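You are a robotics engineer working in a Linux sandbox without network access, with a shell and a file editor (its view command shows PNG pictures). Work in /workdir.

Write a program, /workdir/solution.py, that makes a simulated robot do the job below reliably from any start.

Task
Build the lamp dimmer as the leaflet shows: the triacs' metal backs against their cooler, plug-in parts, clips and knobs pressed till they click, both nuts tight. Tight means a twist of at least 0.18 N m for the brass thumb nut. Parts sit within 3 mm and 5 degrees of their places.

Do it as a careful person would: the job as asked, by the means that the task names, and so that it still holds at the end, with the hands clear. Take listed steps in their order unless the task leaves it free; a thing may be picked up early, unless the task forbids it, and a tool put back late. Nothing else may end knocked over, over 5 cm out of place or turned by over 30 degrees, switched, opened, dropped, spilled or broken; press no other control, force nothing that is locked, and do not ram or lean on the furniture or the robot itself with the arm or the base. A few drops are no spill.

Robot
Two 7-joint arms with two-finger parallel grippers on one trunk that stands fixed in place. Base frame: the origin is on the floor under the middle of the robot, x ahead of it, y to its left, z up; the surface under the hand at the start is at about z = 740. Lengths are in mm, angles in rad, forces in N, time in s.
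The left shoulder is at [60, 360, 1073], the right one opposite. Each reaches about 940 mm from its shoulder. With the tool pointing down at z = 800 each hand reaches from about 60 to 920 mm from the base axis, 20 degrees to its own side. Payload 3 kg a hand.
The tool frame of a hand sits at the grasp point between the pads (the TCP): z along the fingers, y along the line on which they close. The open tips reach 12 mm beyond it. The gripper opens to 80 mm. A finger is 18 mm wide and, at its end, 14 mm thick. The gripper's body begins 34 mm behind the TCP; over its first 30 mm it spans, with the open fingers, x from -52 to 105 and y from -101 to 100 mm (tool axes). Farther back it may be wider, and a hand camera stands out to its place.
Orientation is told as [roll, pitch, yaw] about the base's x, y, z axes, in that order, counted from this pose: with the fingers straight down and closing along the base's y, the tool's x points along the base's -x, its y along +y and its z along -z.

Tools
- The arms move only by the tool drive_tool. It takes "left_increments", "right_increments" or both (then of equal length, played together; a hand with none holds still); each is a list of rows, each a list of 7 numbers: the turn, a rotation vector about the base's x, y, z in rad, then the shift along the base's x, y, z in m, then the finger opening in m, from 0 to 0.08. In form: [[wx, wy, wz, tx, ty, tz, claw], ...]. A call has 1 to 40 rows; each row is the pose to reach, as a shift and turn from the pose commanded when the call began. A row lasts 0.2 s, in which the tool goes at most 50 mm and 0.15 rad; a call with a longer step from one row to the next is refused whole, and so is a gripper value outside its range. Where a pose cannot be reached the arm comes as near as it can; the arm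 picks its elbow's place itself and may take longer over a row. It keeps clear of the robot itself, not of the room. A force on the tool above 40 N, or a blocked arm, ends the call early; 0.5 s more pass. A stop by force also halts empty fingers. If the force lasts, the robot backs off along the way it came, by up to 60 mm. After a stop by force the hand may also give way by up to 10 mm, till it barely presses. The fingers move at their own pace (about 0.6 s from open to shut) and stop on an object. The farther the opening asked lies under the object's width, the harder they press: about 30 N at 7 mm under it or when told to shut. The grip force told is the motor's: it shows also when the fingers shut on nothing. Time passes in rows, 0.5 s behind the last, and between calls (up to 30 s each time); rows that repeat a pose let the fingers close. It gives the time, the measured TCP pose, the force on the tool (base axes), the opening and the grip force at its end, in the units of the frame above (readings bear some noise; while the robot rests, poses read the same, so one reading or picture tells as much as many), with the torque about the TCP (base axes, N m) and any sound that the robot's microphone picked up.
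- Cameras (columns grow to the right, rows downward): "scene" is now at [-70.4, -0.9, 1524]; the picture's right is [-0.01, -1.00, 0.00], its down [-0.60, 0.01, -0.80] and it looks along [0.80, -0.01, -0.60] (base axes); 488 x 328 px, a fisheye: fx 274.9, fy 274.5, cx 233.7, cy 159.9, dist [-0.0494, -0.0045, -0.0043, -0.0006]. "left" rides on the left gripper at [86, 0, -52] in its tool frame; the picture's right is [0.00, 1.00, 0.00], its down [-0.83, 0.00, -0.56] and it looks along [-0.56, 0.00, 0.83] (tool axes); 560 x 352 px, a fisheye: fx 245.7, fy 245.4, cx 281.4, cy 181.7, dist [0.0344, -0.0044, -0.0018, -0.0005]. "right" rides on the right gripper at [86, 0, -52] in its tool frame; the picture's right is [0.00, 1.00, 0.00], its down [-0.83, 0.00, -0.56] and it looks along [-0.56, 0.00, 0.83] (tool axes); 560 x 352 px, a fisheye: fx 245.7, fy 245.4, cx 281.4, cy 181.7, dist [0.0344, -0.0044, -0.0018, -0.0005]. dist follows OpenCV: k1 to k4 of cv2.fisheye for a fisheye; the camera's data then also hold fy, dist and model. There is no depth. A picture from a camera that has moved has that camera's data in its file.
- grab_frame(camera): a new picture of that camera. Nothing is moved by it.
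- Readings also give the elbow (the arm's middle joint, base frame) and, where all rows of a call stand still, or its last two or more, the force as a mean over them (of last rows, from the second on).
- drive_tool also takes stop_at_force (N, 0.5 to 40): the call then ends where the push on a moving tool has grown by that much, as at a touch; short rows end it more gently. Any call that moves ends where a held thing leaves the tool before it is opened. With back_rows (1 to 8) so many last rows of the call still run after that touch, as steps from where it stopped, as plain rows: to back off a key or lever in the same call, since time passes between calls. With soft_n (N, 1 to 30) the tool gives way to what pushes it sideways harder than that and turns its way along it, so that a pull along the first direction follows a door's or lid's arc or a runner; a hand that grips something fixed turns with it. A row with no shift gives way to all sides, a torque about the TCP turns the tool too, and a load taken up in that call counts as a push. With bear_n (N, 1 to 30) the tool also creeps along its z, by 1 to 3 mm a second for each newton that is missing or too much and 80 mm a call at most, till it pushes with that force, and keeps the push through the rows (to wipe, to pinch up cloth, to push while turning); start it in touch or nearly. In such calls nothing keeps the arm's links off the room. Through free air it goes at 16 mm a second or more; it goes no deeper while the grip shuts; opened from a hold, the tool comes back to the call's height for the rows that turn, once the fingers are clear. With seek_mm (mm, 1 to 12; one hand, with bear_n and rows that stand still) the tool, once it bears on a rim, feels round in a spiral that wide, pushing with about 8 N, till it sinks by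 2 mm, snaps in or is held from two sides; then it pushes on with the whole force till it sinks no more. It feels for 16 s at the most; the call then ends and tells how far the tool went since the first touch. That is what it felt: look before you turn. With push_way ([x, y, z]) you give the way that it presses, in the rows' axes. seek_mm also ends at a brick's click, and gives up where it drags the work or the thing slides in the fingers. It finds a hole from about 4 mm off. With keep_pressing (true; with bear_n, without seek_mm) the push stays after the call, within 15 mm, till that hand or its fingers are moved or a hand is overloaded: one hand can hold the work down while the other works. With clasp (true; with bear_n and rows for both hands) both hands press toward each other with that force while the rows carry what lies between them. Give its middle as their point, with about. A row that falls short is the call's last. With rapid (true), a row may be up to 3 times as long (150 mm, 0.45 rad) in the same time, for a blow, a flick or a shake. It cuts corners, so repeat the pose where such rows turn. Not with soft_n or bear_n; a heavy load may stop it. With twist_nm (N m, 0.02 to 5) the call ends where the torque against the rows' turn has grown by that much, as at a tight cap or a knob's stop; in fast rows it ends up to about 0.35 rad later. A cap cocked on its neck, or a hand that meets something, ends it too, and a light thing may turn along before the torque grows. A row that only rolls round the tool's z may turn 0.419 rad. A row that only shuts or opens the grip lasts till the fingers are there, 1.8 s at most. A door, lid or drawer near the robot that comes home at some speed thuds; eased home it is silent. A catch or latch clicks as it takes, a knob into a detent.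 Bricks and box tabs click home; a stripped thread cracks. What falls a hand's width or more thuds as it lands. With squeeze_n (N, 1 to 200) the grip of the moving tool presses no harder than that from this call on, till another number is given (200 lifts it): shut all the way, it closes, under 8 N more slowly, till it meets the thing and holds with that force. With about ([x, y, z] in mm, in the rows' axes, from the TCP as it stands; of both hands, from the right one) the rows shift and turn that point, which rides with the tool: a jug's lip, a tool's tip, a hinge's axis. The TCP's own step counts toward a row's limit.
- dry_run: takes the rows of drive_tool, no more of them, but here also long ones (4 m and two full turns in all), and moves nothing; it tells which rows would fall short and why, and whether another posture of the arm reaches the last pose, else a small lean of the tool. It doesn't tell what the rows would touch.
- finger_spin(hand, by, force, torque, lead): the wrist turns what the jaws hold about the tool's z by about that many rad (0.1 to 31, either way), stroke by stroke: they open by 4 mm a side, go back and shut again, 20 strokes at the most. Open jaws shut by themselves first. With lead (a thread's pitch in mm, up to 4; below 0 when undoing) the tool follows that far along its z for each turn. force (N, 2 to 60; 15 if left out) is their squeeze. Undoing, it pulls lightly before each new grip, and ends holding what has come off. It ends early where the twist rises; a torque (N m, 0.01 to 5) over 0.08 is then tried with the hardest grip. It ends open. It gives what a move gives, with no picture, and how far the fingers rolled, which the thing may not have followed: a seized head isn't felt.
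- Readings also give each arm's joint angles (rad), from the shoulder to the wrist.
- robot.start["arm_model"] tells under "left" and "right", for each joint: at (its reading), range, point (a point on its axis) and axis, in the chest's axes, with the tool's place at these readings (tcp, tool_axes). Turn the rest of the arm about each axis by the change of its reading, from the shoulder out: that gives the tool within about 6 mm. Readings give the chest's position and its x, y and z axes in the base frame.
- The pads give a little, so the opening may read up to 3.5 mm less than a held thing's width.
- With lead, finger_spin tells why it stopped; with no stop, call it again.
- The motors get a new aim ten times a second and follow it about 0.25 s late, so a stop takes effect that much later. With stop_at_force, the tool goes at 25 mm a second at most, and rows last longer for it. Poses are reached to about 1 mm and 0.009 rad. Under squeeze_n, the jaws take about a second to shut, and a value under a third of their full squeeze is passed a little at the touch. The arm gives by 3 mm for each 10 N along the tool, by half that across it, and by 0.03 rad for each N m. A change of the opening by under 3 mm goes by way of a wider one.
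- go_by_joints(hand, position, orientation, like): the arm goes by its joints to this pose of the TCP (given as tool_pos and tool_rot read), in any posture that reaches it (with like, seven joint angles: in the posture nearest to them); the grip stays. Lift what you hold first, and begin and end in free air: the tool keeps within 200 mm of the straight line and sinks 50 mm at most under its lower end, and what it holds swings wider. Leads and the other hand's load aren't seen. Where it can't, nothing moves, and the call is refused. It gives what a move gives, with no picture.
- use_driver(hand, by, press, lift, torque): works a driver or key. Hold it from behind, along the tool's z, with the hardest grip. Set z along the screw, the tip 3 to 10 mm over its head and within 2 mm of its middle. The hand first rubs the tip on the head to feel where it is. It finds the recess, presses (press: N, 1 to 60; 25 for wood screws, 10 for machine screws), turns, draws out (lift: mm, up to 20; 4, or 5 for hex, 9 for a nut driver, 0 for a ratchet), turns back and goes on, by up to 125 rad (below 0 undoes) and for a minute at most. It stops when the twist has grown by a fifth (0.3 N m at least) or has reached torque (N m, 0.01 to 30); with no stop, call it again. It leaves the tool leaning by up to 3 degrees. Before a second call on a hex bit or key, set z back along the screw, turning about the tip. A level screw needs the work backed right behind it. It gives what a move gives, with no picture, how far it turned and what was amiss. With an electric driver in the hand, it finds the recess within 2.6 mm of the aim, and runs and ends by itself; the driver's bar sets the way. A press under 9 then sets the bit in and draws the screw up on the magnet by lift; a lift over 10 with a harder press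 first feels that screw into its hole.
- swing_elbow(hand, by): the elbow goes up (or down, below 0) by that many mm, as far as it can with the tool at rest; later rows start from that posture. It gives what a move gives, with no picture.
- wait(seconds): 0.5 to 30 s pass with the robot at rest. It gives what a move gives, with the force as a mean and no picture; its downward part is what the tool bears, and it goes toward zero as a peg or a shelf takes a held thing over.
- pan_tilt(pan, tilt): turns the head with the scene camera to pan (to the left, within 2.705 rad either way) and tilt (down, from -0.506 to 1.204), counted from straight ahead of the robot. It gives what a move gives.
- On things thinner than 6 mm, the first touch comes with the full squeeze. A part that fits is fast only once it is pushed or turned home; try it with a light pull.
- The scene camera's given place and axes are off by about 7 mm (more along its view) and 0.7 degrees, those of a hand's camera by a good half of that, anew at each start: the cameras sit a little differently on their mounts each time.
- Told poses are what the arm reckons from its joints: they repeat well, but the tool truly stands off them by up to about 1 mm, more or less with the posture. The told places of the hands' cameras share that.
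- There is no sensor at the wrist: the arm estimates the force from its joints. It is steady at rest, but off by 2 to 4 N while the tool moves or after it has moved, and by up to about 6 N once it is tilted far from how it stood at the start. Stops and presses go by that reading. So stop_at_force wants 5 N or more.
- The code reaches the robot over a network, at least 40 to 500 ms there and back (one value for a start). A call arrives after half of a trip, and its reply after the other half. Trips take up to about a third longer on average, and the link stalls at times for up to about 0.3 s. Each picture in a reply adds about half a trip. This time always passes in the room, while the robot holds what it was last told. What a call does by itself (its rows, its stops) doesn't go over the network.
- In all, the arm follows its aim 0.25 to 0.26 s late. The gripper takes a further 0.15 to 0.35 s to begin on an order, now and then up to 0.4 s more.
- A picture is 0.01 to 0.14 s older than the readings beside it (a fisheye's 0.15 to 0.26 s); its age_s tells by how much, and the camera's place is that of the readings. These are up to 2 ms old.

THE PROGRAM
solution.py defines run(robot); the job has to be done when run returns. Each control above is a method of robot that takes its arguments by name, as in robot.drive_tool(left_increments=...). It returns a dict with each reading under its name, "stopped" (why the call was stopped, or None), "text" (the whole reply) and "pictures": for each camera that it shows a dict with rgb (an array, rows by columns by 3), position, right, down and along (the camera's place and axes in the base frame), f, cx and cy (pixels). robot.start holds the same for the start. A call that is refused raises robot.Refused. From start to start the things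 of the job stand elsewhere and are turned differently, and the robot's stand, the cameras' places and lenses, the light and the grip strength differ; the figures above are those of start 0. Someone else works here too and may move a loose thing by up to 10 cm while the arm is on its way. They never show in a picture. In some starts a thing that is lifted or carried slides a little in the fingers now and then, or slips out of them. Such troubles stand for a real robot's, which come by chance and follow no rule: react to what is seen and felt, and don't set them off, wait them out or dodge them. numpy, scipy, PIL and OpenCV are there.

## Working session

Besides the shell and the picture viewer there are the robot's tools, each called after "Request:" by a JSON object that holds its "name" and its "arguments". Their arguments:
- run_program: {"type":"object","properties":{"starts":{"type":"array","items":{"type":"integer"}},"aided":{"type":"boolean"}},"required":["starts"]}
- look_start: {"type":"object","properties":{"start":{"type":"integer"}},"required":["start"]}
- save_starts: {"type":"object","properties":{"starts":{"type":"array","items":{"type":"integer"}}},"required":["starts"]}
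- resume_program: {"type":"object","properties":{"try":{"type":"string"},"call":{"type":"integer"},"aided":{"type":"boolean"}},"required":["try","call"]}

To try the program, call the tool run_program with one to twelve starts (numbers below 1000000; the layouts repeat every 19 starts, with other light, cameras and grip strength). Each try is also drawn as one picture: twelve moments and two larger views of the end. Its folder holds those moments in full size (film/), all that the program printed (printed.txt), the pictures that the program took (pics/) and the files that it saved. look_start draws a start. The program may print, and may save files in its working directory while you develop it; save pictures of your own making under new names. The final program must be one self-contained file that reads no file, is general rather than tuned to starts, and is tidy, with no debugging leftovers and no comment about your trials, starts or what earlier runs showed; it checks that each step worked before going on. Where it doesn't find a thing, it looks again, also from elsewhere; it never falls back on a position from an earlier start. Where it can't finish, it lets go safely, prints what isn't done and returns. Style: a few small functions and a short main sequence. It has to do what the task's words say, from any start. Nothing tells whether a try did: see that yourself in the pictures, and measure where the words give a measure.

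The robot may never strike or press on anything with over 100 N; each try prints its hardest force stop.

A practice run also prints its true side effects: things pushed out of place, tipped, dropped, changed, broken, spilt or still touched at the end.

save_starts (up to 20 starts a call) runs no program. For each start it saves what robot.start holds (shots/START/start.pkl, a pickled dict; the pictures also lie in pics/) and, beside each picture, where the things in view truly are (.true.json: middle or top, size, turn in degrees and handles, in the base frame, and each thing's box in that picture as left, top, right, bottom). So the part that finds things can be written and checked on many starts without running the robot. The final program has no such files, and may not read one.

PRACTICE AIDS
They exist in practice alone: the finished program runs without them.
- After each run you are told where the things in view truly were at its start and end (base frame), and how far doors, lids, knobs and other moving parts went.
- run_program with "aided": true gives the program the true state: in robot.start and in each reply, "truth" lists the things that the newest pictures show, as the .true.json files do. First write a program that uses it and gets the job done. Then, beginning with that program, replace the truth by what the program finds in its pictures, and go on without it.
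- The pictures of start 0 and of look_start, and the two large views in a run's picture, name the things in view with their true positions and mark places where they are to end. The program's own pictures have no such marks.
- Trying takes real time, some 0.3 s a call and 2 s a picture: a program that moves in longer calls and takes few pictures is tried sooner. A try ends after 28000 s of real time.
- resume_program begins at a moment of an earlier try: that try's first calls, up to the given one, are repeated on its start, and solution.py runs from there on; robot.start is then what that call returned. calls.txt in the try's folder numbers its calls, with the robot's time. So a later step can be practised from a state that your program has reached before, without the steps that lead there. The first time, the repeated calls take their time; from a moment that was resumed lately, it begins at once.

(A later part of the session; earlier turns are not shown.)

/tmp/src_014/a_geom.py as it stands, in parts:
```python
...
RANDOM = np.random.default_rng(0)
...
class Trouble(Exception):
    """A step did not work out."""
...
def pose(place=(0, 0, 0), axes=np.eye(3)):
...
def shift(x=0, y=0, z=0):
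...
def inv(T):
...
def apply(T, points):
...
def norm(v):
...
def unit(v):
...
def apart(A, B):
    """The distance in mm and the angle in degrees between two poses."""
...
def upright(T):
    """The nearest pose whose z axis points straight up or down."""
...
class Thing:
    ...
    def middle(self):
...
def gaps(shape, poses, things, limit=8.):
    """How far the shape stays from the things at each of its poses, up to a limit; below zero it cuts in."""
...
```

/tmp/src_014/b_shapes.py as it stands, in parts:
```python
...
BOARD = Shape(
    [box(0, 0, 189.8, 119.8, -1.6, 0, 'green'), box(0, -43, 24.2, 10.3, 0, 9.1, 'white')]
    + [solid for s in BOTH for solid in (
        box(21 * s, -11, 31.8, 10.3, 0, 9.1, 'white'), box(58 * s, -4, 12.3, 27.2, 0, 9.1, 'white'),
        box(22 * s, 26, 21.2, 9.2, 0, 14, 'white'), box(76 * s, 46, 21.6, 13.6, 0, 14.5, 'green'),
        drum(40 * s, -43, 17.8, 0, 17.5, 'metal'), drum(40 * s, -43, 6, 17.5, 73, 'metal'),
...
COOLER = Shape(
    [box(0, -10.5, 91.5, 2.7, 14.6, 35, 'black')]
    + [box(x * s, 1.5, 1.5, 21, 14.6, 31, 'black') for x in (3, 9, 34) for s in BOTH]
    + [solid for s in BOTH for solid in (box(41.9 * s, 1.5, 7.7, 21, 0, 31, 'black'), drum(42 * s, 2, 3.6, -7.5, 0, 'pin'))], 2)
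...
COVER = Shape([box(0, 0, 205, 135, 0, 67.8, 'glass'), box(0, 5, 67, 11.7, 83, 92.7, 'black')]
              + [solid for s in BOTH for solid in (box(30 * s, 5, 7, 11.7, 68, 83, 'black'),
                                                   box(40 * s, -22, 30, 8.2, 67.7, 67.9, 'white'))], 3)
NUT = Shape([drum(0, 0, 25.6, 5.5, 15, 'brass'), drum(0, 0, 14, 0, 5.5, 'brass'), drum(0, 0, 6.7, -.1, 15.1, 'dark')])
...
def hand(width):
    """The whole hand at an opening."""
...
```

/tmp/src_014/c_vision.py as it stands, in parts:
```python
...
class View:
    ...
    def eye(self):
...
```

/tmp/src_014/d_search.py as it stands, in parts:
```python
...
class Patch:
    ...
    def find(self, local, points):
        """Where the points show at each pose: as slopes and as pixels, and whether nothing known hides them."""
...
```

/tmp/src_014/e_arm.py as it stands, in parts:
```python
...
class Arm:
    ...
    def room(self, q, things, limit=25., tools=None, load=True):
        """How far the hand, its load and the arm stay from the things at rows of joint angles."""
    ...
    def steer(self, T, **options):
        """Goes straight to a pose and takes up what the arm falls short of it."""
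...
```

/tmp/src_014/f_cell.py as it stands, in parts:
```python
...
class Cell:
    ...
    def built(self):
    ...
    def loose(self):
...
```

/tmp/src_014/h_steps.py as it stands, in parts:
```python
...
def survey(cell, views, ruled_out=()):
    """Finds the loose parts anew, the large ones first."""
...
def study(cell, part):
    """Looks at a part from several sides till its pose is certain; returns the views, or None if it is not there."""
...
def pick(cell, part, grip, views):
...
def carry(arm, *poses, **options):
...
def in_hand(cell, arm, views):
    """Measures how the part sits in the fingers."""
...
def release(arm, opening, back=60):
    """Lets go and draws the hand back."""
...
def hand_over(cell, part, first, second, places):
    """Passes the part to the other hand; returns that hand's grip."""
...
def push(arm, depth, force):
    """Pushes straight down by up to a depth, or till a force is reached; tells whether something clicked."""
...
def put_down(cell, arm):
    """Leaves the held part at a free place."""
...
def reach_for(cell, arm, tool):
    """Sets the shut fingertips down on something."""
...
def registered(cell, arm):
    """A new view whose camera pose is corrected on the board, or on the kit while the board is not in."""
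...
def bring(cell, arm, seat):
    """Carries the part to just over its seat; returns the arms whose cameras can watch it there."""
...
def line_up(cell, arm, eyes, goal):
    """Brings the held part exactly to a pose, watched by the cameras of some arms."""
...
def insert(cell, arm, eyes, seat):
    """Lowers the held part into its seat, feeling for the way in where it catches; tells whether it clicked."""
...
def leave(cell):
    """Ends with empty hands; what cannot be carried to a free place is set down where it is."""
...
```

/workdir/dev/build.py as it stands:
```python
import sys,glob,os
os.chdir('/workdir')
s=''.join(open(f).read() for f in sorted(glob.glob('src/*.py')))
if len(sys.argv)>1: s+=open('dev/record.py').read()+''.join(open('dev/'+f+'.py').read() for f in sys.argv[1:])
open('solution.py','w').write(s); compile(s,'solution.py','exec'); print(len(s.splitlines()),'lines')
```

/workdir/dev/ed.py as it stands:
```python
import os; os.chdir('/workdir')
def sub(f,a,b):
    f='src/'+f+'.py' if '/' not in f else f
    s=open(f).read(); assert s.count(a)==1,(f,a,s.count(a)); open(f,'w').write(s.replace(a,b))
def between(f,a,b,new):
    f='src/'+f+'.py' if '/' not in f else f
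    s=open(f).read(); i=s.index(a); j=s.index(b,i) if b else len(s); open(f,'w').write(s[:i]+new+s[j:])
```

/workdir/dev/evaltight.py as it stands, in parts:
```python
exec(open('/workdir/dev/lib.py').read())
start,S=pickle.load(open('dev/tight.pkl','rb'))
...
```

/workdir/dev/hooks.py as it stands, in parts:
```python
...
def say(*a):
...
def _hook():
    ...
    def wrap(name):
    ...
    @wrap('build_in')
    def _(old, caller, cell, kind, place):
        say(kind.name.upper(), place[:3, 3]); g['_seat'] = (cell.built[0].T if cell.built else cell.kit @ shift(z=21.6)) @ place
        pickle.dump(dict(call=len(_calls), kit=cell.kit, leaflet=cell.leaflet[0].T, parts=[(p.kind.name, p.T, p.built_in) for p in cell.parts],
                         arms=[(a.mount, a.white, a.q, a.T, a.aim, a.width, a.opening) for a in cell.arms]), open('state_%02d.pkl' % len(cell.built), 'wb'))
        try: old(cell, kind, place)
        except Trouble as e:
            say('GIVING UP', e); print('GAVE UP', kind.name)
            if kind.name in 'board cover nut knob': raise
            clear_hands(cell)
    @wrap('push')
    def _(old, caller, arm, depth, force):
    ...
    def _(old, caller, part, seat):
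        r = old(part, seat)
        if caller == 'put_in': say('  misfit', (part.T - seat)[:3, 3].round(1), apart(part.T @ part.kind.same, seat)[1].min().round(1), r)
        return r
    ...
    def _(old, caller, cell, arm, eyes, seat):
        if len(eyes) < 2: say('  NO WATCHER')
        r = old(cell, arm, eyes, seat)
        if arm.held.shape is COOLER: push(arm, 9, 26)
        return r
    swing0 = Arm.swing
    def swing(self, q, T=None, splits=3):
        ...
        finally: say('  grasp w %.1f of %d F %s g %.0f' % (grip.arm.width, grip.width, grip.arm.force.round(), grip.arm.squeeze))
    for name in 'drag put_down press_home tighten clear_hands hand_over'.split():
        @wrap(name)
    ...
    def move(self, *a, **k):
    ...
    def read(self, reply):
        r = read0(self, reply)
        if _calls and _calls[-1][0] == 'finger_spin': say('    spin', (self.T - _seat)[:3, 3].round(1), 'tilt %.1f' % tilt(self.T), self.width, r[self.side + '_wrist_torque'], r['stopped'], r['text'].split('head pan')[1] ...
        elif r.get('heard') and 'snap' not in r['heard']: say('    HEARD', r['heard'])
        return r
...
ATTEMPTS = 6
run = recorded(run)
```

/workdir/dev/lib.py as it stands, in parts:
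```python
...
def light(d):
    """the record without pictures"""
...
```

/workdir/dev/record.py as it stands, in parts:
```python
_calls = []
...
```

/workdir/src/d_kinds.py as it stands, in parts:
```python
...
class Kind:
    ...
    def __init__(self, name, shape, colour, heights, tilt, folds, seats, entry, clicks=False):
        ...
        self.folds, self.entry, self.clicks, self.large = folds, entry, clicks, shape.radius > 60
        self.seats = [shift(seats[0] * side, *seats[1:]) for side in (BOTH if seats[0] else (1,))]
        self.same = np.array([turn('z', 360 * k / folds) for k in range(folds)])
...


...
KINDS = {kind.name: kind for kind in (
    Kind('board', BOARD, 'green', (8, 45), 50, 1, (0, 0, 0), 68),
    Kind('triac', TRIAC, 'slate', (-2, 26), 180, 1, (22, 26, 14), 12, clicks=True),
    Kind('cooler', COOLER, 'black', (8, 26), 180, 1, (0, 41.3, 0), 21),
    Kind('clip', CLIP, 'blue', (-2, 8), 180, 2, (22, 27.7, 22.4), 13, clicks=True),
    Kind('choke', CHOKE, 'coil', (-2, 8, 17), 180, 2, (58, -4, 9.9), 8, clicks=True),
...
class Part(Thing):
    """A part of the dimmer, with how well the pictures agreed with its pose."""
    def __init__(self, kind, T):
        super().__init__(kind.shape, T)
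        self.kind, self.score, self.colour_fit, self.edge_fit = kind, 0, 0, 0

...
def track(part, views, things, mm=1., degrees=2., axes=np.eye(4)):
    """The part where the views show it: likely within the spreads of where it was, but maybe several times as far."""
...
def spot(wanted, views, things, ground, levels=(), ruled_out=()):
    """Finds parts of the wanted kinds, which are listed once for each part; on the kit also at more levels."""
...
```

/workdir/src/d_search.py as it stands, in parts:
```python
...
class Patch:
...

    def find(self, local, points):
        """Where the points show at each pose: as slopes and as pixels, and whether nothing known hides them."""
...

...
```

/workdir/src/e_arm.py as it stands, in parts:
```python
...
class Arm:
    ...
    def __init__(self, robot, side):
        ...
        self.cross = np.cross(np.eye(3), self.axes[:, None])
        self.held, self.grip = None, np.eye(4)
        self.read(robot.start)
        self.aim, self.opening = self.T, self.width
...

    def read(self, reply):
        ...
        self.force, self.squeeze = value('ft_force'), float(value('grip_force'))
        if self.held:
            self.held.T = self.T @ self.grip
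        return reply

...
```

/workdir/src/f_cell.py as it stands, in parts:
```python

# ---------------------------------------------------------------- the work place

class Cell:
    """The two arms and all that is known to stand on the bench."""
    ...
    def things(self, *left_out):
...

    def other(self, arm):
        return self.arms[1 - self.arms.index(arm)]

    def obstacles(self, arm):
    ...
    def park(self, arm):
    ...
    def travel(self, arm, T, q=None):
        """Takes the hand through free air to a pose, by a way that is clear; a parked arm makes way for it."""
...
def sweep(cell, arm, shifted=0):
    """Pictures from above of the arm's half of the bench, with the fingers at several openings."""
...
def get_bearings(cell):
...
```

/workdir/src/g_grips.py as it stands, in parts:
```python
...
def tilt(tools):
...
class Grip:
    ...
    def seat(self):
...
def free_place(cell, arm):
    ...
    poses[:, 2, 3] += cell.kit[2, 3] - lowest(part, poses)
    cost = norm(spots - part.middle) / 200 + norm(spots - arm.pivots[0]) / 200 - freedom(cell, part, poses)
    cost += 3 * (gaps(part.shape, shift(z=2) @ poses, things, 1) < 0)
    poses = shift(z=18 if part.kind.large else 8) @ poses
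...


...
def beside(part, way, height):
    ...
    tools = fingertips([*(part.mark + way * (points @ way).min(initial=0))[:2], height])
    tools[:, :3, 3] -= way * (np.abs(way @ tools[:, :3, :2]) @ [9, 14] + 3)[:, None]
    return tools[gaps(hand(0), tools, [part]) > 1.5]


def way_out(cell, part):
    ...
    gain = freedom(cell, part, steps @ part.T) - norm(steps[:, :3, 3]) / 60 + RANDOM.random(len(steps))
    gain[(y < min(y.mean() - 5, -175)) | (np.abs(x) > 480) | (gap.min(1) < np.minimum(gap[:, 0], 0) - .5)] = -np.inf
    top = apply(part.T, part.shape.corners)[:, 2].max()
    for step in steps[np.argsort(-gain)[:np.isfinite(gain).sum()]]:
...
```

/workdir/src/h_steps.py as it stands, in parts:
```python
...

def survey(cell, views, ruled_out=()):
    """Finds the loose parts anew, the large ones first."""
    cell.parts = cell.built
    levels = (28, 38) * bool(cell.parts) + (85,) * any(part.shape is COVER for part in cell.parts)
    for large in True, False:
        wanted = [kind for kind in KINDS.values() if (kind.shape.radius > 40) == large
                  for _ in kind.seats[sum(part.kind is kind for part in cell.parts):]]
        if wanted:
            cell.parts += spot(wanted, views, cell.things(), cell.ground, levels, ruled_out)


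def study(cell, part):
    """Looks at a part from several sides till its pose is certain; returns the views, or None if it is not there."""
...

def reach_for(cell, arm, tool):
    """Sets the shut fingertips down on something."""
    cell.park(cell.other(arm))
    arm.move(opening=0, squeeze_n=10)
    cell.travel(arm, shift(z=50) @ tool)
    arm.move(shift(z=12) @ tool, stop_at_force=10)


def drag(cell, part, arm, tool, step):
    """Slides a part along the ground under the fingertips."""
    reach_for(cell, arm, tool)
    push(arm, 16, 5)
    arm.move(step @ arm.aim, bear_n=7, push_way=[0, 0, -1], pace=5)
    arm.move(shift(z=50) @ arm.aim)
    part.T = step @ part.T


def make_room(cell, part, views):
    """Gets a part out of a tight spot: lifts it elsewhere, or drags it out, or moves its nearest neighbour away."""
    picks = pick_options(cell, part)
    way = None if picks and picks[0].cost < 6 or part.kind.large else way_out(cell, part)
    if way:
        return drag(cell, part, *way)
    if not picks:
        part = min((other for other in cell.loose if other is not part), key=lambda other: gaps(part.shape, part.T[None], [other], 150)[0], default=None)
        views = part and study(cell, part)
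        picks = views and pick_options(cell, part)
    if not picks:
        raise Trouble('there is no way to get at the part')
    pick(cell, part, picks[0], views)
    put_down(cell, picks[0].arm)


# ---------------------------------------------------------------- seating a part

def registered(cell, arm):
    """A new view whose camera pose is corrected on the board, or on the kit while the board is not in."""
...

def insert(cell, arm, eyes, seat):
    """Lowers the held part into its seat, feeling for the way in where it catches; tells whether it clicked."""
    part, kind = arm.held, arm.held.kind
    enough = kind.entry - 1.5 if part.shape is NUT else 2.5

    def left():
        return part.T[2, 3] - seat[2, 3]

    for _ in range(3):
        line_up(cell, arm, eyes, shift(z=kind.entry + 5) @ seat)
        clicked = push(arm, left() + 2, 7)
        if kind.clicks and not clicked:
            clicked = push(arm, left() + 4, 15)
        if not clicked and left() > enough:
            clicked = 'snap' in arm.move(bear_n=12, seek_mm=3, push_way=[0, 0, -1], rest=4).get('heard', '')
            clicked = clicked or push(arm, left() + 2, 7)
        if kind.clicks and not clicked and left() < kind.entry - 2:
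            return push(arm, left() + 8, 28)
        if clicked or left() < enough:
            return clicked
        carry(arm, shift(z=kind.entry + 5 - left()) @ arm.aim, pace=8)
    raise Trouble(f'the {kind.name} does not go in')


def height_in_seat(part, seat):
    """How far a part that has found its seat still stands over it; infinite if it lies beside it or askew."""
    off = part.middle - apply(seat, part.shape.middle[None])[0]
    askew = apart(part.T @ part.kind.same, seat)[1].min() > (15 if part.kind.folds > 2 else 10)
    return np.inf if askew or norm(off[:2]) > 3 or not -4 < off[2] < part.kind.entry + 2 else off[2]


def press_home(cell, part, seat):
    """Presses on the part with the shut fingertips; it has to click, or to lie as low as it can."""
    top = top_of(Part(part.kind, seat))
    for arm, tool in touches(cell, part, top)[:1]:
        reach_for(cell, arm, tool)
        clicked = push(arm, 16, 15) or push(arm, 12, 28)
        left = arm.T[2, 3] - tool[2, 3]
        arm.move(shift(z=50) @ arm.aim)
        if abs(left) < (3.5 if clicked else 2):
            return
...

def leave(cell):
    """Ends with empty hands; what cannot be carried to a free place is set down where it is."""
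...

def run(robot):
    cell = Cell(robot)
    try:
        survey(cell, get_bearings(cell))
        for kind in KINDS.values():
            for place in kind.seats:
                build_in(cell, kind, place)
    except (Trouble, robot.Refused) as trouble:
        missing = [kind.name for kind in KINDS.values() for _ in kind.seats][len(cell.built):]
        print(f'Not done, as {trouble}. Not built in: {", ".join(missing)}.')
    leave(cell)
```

```bash
cd /workdir; export OMP_NUM_THREADS=1 OPENBLAS_NUM_THREADS=1; cat > /tmp/e.py <<'E'
exec(open('/workdir/dev/ed.py').read())
sub('g_grips',"""    gain[(y < min(y.mean() - 5, -175)) | (np.abs(x) > 480) | (gap.min(1) < np.minimum(gap[:, 0], 0) - .5)] = -np.inf
""","""    scrape = np.clip(np.minimum(gap[:, 0], 0) - gap.min(1), 0, None)
    gain = np.where((y > min(y.mean() - 5, -175)) & (np.abs(x) < 480) & (scrape < 4), gain - scrape, -np.inf)
""")
sub('g_grips',"@ [9, 14] + 3)[:, None]\n    return tools[gaps(hand(0), tools, [part]) > 1.5]","@ [9, 14] + 3.5)[:, None]\n    return tools[gaps(hand(0), tools, [part]) > 2]")
sub('g_grips',"""    cost = norm(spots - part.middle) / 200 + norm(spots - arm.pivots[0]) / 200 - freedom(cell, part, poses)
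""","""    reach = np.max([norm(spots - each.pivots[0]) for each in ([arm] if part.kind.large else cell.arms)], 0)
    cost = norm(spots - part.middle) / (200 if part.kind.large else 400) + reach / 140 - freedom(cell, part, poses)
""")
sub('d_kinds',"        self.kind, self.score, self.colour_fit, self.edge_fit = kind, 0, 0, 0","        self.kind, self.pressed, self.score, self.colour_fit, self.edge_fit = kind, False, 0, 0, 0")
sub('e_arm',"        self.held, self.grip = None, np.eye(4)\n","        self.held, self.grip, self.heard_pop = None, np.eye(4), False\n")
sub('e_arm',"""        if self.held:
            self.held.T = self.T @ self.grip
""","""        self.heard_pop |= 'pop' in reply.get('heard', '')
        if self.held:
            self.held.T = self.T @ self.grip
""")
sub('f_cell',"""    def other(self, arm):""","""    def open_seats(self, kind):
        board = self.built[0].T if self.built else self.kit @ shift(z=21.6)
        return [board @ seat for seat in kind.seats
                if not any(part.kind is kind and apart(part.T, board @ seat)[0] < 10 for part in self.built)]

    def other(self, arm):""")
between('h_steps',"def survey(","def study(",'''def survey(cell, views, ruled_out=()):
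    """Finds the loose parts anew, the large ones first."""
    cell.loose = []
    levels = (28, 38) * bool(cell.built) + (85,) * any(part.shape is COVER for part in cell.built)
    for large in True, False:
        wanted = [kind for kind in KINDS.values() if (kind.shape.radius > 40) == large for _ in cell.open_seats(kind)]
        if wanted:
            cell.loose += spot(wanted, views, cell.things(), cell.ground, levels, ruled_out)


''')
between('h_steps',"def find(","\n# ------",'''def find(cell, kind, afresh):
    """A loose part of a kind, close views of it and its seat. The bench is searched again where a part is missing."""
    seats, ruled_out = np.array(cell.open_seats(kind)), []
    for shifted in None, 25, -25, 50:
        if shifted:
            survey(cell, [view for arm in cell.arms for view in sweep(cell, arm, shifted)], ruled_out)
        known = sorted((part for part in cell.loose if part.kind is kind), key=lambda part: apart(part.T, seats)[0].min())
        for part in known if shifted or len(known) == len(seats) and not afresh else []:
            views = study(cell, part)
            if views:
                return part, views, seats[apart(part.T, seats)[0].argmin()]
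            cell.loose.remove(part)
            ruled_out.append(part)
            if not shifted:
                break
    raise Trouble(f'no {kind.name} is to be seen')

''')
between('h_steps',"def reach_for(","\n# ------",'''def reach_for(cell, arm, tool):
    """Brings the shut fingertips to just over a pose."""
    cell.park(cell.other(arm))
    arm.move(opening=0, squeeze_n=10)
    cell.travel(arm, shift(z=50) @ tool)
    arm.move(shift(z=12) @ tool, stop_at_force=10)


def shove(cell, part, arm, tool, step):
    """Pushes a part along the ground with the side of the shut fingertips."""
    reach_for(cell, arm, tool)
    if not arm.move(tool, stop_at_force=8, pace=4, rest=1)['stopped']:
        arm.move(step @ tool, stop_at_force=9, pace=4)
    gone, way = norm((arm.T - tool)[:2, 3]), unit(step[:3, 3])
    arm.move(shift(*-2 * way) @ arm.aim, shift(*-2 * way[:2], 50) @ arm.aim, pace=15)
    part.T = shift(*way * max(gone - 4, 0)) @ part.T


def make_room(cell, part, views):
    """Gets a part out of a tight spot: lifts it elsewhere, or pushes it out, or moves its nearest neighbour away."""
    picks = pick_options(cell, part, least_gap=-.9)
    if not part.kind.large and (not picks or picks[0].cost > RANDOM.uniform(6, 16)):
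        way = way_out(cell, part)
        if way:
            return shove(cell, part, *way)
    neighbours = [other for other in cell.loose if other is not part]
    if not picks and neighbours:
        part = min(neighbours, key=lambda other: gaps(part.shape, part.T[None], [other], 150)[0])
        views = study(cell, part)
        picks = views and pick_options(cell, part)
    if not picks:
        raise Trouble('there is no way to get at the part')
    pick(cell, part, picks[0], views)
    put_down(cell, picks[0].arm)

''')
between('h_steps',"def insert(","def leave(",'''def insert(cell, arm, eyes, seat):
    """Lowers the held part into its seat, feeling for the way in where it catches; tells whether it clicked."""
    part, kind = arm.held, arm.held.kind
    enough = kind.entry - (3 if kind.clicks else 1.5) if kind.fastened else 2.5

    def left():
        return part.T[2, 3] - seat[2, 3]

    for _ in range(3):
        line_up(cell, arm, eyes, shift(z=kind.entry + 5) @ seat)
        clicked = push(arm, left() + 2, 7) | (kind.clicks and push(arm, left() + 4, 15))
        caught = not clicked and left() > enough
        if caught:
            clicked = 'snap' in arm.move(bear_n=12, seek_mm=3, push_way=[0, 0, -1], rest=4).get('heard', '')
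            clicked |= push(arm, left() + 2, 12 if kind.clicks else 7)
        if kind.clicks and not clicked and -3 < left() < enough:
            clicked = push(arm, left() + 8, 28)
        if not clicked and (caught or kind.clicks):
            in_hand(cell, arm, [registered(cell, each) for each in eyes])
        if clicked or height_in_seat(part, seat) < enough:
            return clicked
        carry(arm, shift(z=kind.entry + 5 - left()) @ arm.aim, pace=8)
    raise Trouble(f'the {kind.name} does not go in')


def height_in_seat(part, seat):
    """How far a part that has found its seat still stands over it; infinite if it lies beside it or askew."""
    off = part.middle - apply(seat, part.shape.middle[None])[0]
    askew = apart(part.T @ part.kind.same, seat)[1].min() > (15 if part.kind.folds > 2 else 10)
    return np.inf if askew or norm(off[:2]) > 3 or not -4 < off[2] < part.kind.entry + 2 else off[2]


def press_home(cell, part, seat):
    """Presses on the part with the shut fingertips; it has to click, or to lie as low as it can."""
    part.pressed = True
    for arm, tool in touches(cell, part, fingertips(top_of(Part(part.kind, seat))))[:1]:
        reach_for(cell, arm, tool)
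        clicked = push(arm, 16, 15) or push(arm, 12, 28)
        left = arm.T[2, 3] - tool[2, 3]
        arm.move(shift(z=50) @ arm.aim)
        if abs(left) < (3.5 if clicked else 2):
            return
    raise Trouble(f'the {part.kind.name} cannot be pressed home')


def tighten(cell, arm, part, seat):
    """Runs the nut down its stud till the twist stops it; the tool is set upright over the stud for each run.

    The fingers may slip on a tight nut at the higher torque, so past the thread's end the lower one is asked."""
    cell.park(cell.other(arm))
    left = 2 * np.pi * (part.T[2, 3] - seat[2, 3] + 2)
    arm.held, height = None, arm.T[2, 3] - seat[2, 3] if arm.held else 17
    for _ in range(9):
        place = seat[:2, 3] + np.clip((arm.T - seat)[:2, 3], -.7, .7)
        arm.steer(pose([*place, seat[2, 3] + height], upright(arm.T)[:3, :3]), squeeze_n=200)
        reply = arm.read(cell.robot.finger_spin(hand=arm.side, by=float(np.clip(left, 4, 12)), force=25,
                                                torque=.32 if left > 0 else .23, lead=1))
        arm.aim, height, left = arm.T, 17, left - float(reply['fingers rolled'])
        arm.move(opening=38)
        if left < 18 and any(word in (reply['stopped'] or '') for word in ('twist', 'too hard')):
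            return
    raise Trouble('the nut does not get tight')


def put_in(cell, part, views, seat):
    """Takes a part, turns it upright if need be and puts it into its seat; tells whether it is fast there."""
    places = seat_options(cell, part, seat)
    first, grip = plan(cell, part, places) or (None, None)
    if not first:
        make_room(cell, part, views)
        raise Trouble(f'the {part.kind.name} had no room to be taken')
    pick(cell, part, first, views)
    if grip.arm is not first.arm:
        grip = hand_over(cell, part, first, grip, places)
    arm, eyes = grip.arm, bring(cell, grip.arm, grip.seat)
    fast, part.pressed = insert(cell, arm, eyes, grip.seat), False
    if part.shape is NUT:
        tighten(cell, arm, part, seat)
        part.T, eyes, fast = seat, [arm], True
    release(arm, max(grip.opening, arm.opening))
    seen = track(part, [registered(cell, each) for each in eyes], cell.things(part))
    part.T = seen.T
    if not seen.is_there or np.isinf(height_in_seat(part, seat)):
        raise Trouble(f'the {part.kind.name} did not stay in its seat')
    return fast


def fasten(cell, part, seat):
    """Gets a part home that stands loose in its seat."""
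    if part.kind.clicks:
        return press_home(cell, part, seat)
    for grip in seat_options(cell, part, seat)[:1]:
        cell.park(cell.other(grip.arm))
        grip.arm.move(opening=38)
        cell.travel(grip.arm, shift(z=50) @ grip.tool)
        tighten(cell, grip.arm, part, seat)
        return release(grip.arm, 38)
    raise Trouble('the nut is out of reach')


def seat_part(cell, part, views, seat):
    """Sees to it that a part is fast in its seat."""
    standing = height_in_seat(part, seat) < (99 if part.kind.fastened else 2.5) and not part.pressed
    fast = not standing and put_in(cell, part, views, seat)
    low = height_in_seat(part, seat) < 2.8
    if part.kind.fastened and not (fast and low):
        fasten(cell, part, seat)
    elif not low:
        raise Trouble(f'the {part.kind.name} is not all the way down')
    part.T, part.pressed = part.T if part.shape is BOARD else seat, False
    cell.loose.remove(part)
    cell.built.append(part)


# ---------------------------------------------------------------- the job

def clear_hands(cell):
    """Gets both hands empty and out of the way."""
    for arm in sorted(cell.arms, key=lambda arm: arm.held is not None):
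        arm.move()
        if arm.held and (arm.width < 2 or arm.squeeze < 5):
            cell.loose = [part for part in cell.loose if part is not arm.held]
            arm.held = None
        if arm.held and not cell.other(arm).held:
            carry(arm, shift(z=max(cell.kit[2, 3] + 100 - lowest(arm.held, arm.held.T), 0)) @ arm.aim, pace=15)
            put_down(cell, arm)
        elif arm.held or arm.room(arm.q[None], cell.obstacles(arm))[0] < 20:
            release(arm, arm.width + 6 * (arm.squeeze > 5))
        cell.park(arm)


def build_in(cell, kind):
    """Seats one part of a kind, starting again after each mishap."""
    for attempt in range(ATTEMPTS):
        try:
            if attempt:
                clear_hands(cell)
            return seat_part(cell, *find(cell, kind, afresh=attempt % 4 == 3))
        except (Trouble, cell.robot.Refused) as trouble:
            print(f'Starting again with the {kind.name}: {trouble}')
    raise Trouble(f'a {kind.name} could not be built in')


def doubt_clicked_parts(cell):
    """After the pop of something coming loose, counts the clicked parts that lie on top as loose again."""
    if any(arm.heard_pop for arm in cell.arms):
        for part in [part for part in cell.built if part.kind.clicks and touches(cell, part, fingertips(top_of(part)))]:
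            cell.built.remove(part)
            cell.loose.append(part)
    for arm in cell.arms:
        arm.heard_pop = False


def missing(cell):
    """The kinds of the parts that are not yet built in, in the leaflet's order."""
    return [kind for kind in KINDS.values() for _ in cell.open_seats(kind)]


''')
between('h_steps',"def run(robot):",None,'''def run(robot):
    cell = Cell(robot)
    try:
        survey(cell, get_bearings(cell))
        for _ in range(3 * len(missing(cell))):
            if missing(cell):
                build_in(cell, missing(cell)[0])
                doubt_clicked_parts(cell)
    except (Trouble, robot.Refused) as trouble:
        print(f'Giving up, as {trouble}.')
    leave(cell)
    if missing(cell):
        print('Not built in:', ', '.join(kind.name for kind in missing(cell)))
''')
sub('h_steps',"for kind in KINDS.values() if (kind.shape.radius > 40) == large for _ in cell.open_seats(kind)]","for kind in missing(cell) if (kind.shape.radius > 40) == large]")
sub('d_kinds',"        self.seats = [","        self.fastened = clicks or shape is NUT\n        self.seats = [")
# hooks
sub('dev/hooks.py',"""    def _(old, caller, cell, kind, place):
        say(kind.name.upper(), place[:3, 3]); g['_seat'] = (cell.built[0].T if cell.built else cell.kit @ shift(z=21.6)) @ place
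""","""    def _(old, caller, cell, kind):
        say(kind.name.upper(), '[', 't=%d' % next((c[2]['time'] for c in _calls[::-1] if not isinstance(c[2], str) and 'time' in c[2]), 0), ']')
""")
sub('dev/hooks.py',"[(p.kind.name, p.T, p.built_in) for p in cell.parts]","[(p.kind.name, p.T, p in cell.built) for p in cell.built + cell.loose]")
sub('dev/hooks.py',"""        try: old(cell, kind, place)
        except Trouble as e:
            say('GIVING UP', e); print('GAVE UP', kind.name)
            if kind.name in 'board cover nut knob': raise
            clear_hands(cell)
""","""        old(cell, kind)
    @wrap('seat_part')
    def _(old, caller, cell, part, views, seat):
        g['_seat'] = seat; old(cell, part, views, seat)
    @wrap('way_out')
    def _(old, caller, cell, part):
        w = old(cell, part); say('  way_out', w and (w[0].side, (inv(cell.kit)[:3, :3] @ w[2][:3, 3]).round(), 'h %.1f tilt %d' % ((w[1] @ shift(z=12.1))[2, 3] - cell.kit[2, 3], tilt(w[1])))); return w
""")
sub('dev/hooks.py',"""        r = old(cell, arm, eyes, seat)
        if arm.held.shape is COOLER: push(arm, 9, 26)
        return r
""","""        return old(cell, arm, eyes, seat)
""")
sub('dev/hooks.py',"'drag put_down","'shove put_down")
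sub('dev/hooks.py',"if caller == 'put_in': say(","if caller in ('put_in', 'insert'): say(")
sub('dev/hooks.py',"elif r.get('heard') and 'snap' not in r['heard']","elif r.get('heard') and r['heard'] != 'snap'")
E
python3 /tmp/e.py; grep -n "\.parts\|built_in" src/*.py dev/hooks.py; python3 dev/evaltight.py | grep -i "start1 \|triac"; python3 - <<'E'
exec(open('/workdir/dev/lib.py').read())
s,c=light('runs/014_start3')
r=[x for x in c if x[0]=='finger_spin'][3][2]; print({k:v for k,v in r.items() if k not in ('truth','text') and 'left' not in k and 'right' not in k})
print({repr(x[2].get('heard')) for x in c if not isinstance(x[2],str)})
E
```

```text
013_start3 23 triac [ 70. 131.   5.] none - | - | ('left', array([  0., -15.,   0.]), 'h 2.5 tilt 0') 2/0s
013_start3 26 triac [ 56. 128.   3.] plan 52 5.3 w16 tilt 1 | 122 5.3 w16 tilt 1 | ('left', array([-13.,   7.,  -0.]), 'h 2.4 tilt 0') 4/0s
014_start1 75 choke [40. -4. 37.] none - | 1 14.7 w25 tilt 33 | ('right', array([ 0., 15., -0.]), 'h 49.8 tilt 12') 3/1s
014_start1 102 capacitor [-293. -101.    6.] none - | - | ('left', array([ 0., 15., -0.]), 'h 7.8 tilt 24') 1/1s
014_start1 105 capacitor [-298.  -93.    6.] none - | 2 16.1 w19 tilt 50 | ('left', array([-69.,  12.,   0.]), 'h 2.7 tilt 0') 2/0s
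014_start1 109 capacitor [-164.  109.    6.] none 55 2.5 w26 tilt 10 | 73 2.5 w26 tilt 10 | ('left', array([18., 21., -0.]), 'h 7.9 tilt 12') 2/4s
014_start1 122 capacitor [-150.   76.    6.] none 85 2.2 w26 tilt 8 | 92 2.1 w26 tilt 8 | ('left', array([45., 54., -0.]), 'h 3.1 tilt 12') 3/0s
014_start1 159 capacitor [16. 10. 34.] none - | - | None 2/10s
{'stopped': 'the twist at the wrist rose to the torque asked for', 'time': 1376.3, 'chest position': [0.1, -0.0, 1073.0], 'chest axes': [[1.0, 0.0, 0.0], [0.0, 1.0, 0.0], [0.0, 0.0, 1.0]], 'head pan, tilt': [0.08, 0.791], 'fingers rolled': 2.95, 'strokes': 4}
{"'snap'", 'None'}
```

```bash
cd /workdir; export OMP_NUM_THREADS=1 OPENBLAS_NUM_THREADS=1; python3 - <<'E'
exec(open('/workdir/dev/ed.py').read())
sub('h_steps',"levels = (28, 38) * bool","levels = (28, 38, 50) * bool")
E
python3 dev/build.py hooks; python3 -m pyflakes solution.py 2>/dev/null | head; cat dev/replay.py; rm -rf /tmp/src_015; cp -r src /tmp/src_015; df -h /workdir | tail -1; du -sh runs
```

```text
2009 lines
import sys,os,pickle
# replays a record through a build of the program, in another folder
src,rec,out=sys.argv[1:4]; src=os.path.abspath(src)
def stream(f):
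    f=open(f,'rb')
    while True:
        try: yield pickle.load(f)
        except EOFError: return
if rec.endswith('.pkl'): start,L=pickle.load(open(rec,'rb')); L=iter(L)
else: L=stream(os.path.abspath(rec)); start=next(L)
class R:
    class Refused(Exception): pass
    def __getattr__(s,name):
        def call(**k):
            n,kw,r=next(L); assert n==name,(n,name)
            if isinstance(r,str): raise R.Refused(r)
            return r
        return call
R.start=start; os.makedirs(out,exist_ok=True); os.chdir(out); g={'__name__':'sol'}; exec(compile(open(src).read(),src,'exec'),g); g['run'](R())
/dev/vda        252G  5.7G   76G   7% /
4.1G	runs
```

```bash
cd /workdir; export OMP_NUM_THREADS=1 OPENBLAS_NUM_THREADS=1; timeout 400 python3 dev/replay.py solution.py runs/014_start3/record.bin /tmp/rp 2>&1 | tail -12; grep -v "^\[[0-9]*\]    [0-9]* " /tmp/rp/log.txt | cut -c1-120 | tail -22
```

```text
  File "/workdir/solution.py", line 1993, in move
    r = move0(self, *a, **k)
  File "/workdir/solution.py", line 923, in move
    reply = self.read(self.robot.drive_tool(**{f'{self.side}_increments': rows}, **options))
                      ~~~~~~~~~~~~~~~~~~~~~^^^^^^^^^^^^^^^^^^^^^^^^^^^^^^^^^^^^^^^^^^^^^^^^
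  File "/workdir/solution.py", line 1867, in call
    reply = getattr(self.r, name)(**kw)
  File "/workdir/dev/replay.py", line 15, in call
    n,kw,r=next(L); assert n==name,(n,name)
                           ^^^^^^^
AssertionError: ('grab_frame', 'drive_tool')
cpu 48 s, 308 MB
[32] SURVEY boar(318,98) cool(304,-53) cove(-332,88) chok(-84,-95) chok(22,-150) capa(-44,-183) nut(390,-91) nut(328,-16
[32] BOARD [ t=45 ]
[37]   plan 2.7+2.3 right w9/18 tilt 10 [21. 26. 15.] place tilt 10 [21. 26. 15.]
[49]   grasp w 8.8 of 9 F [3. 2. 2.] g 28
[68]   misfit [0.1 0.1 0.5] 0.2 0.47443274826503057
[72]   misfit [-0.   0.2  0.4] 0.1 0.3532019832007336
[72] TRIAC [ t=143 ]
[80]   plan 1.5+1.7 right w5/14 tilt 10 [-1.  0. 18.] place tilt 10 [-1.  0. 18.]
[82] TROUBLE the right arm did not get there: it fell short
[82]   -- clear_hands
```

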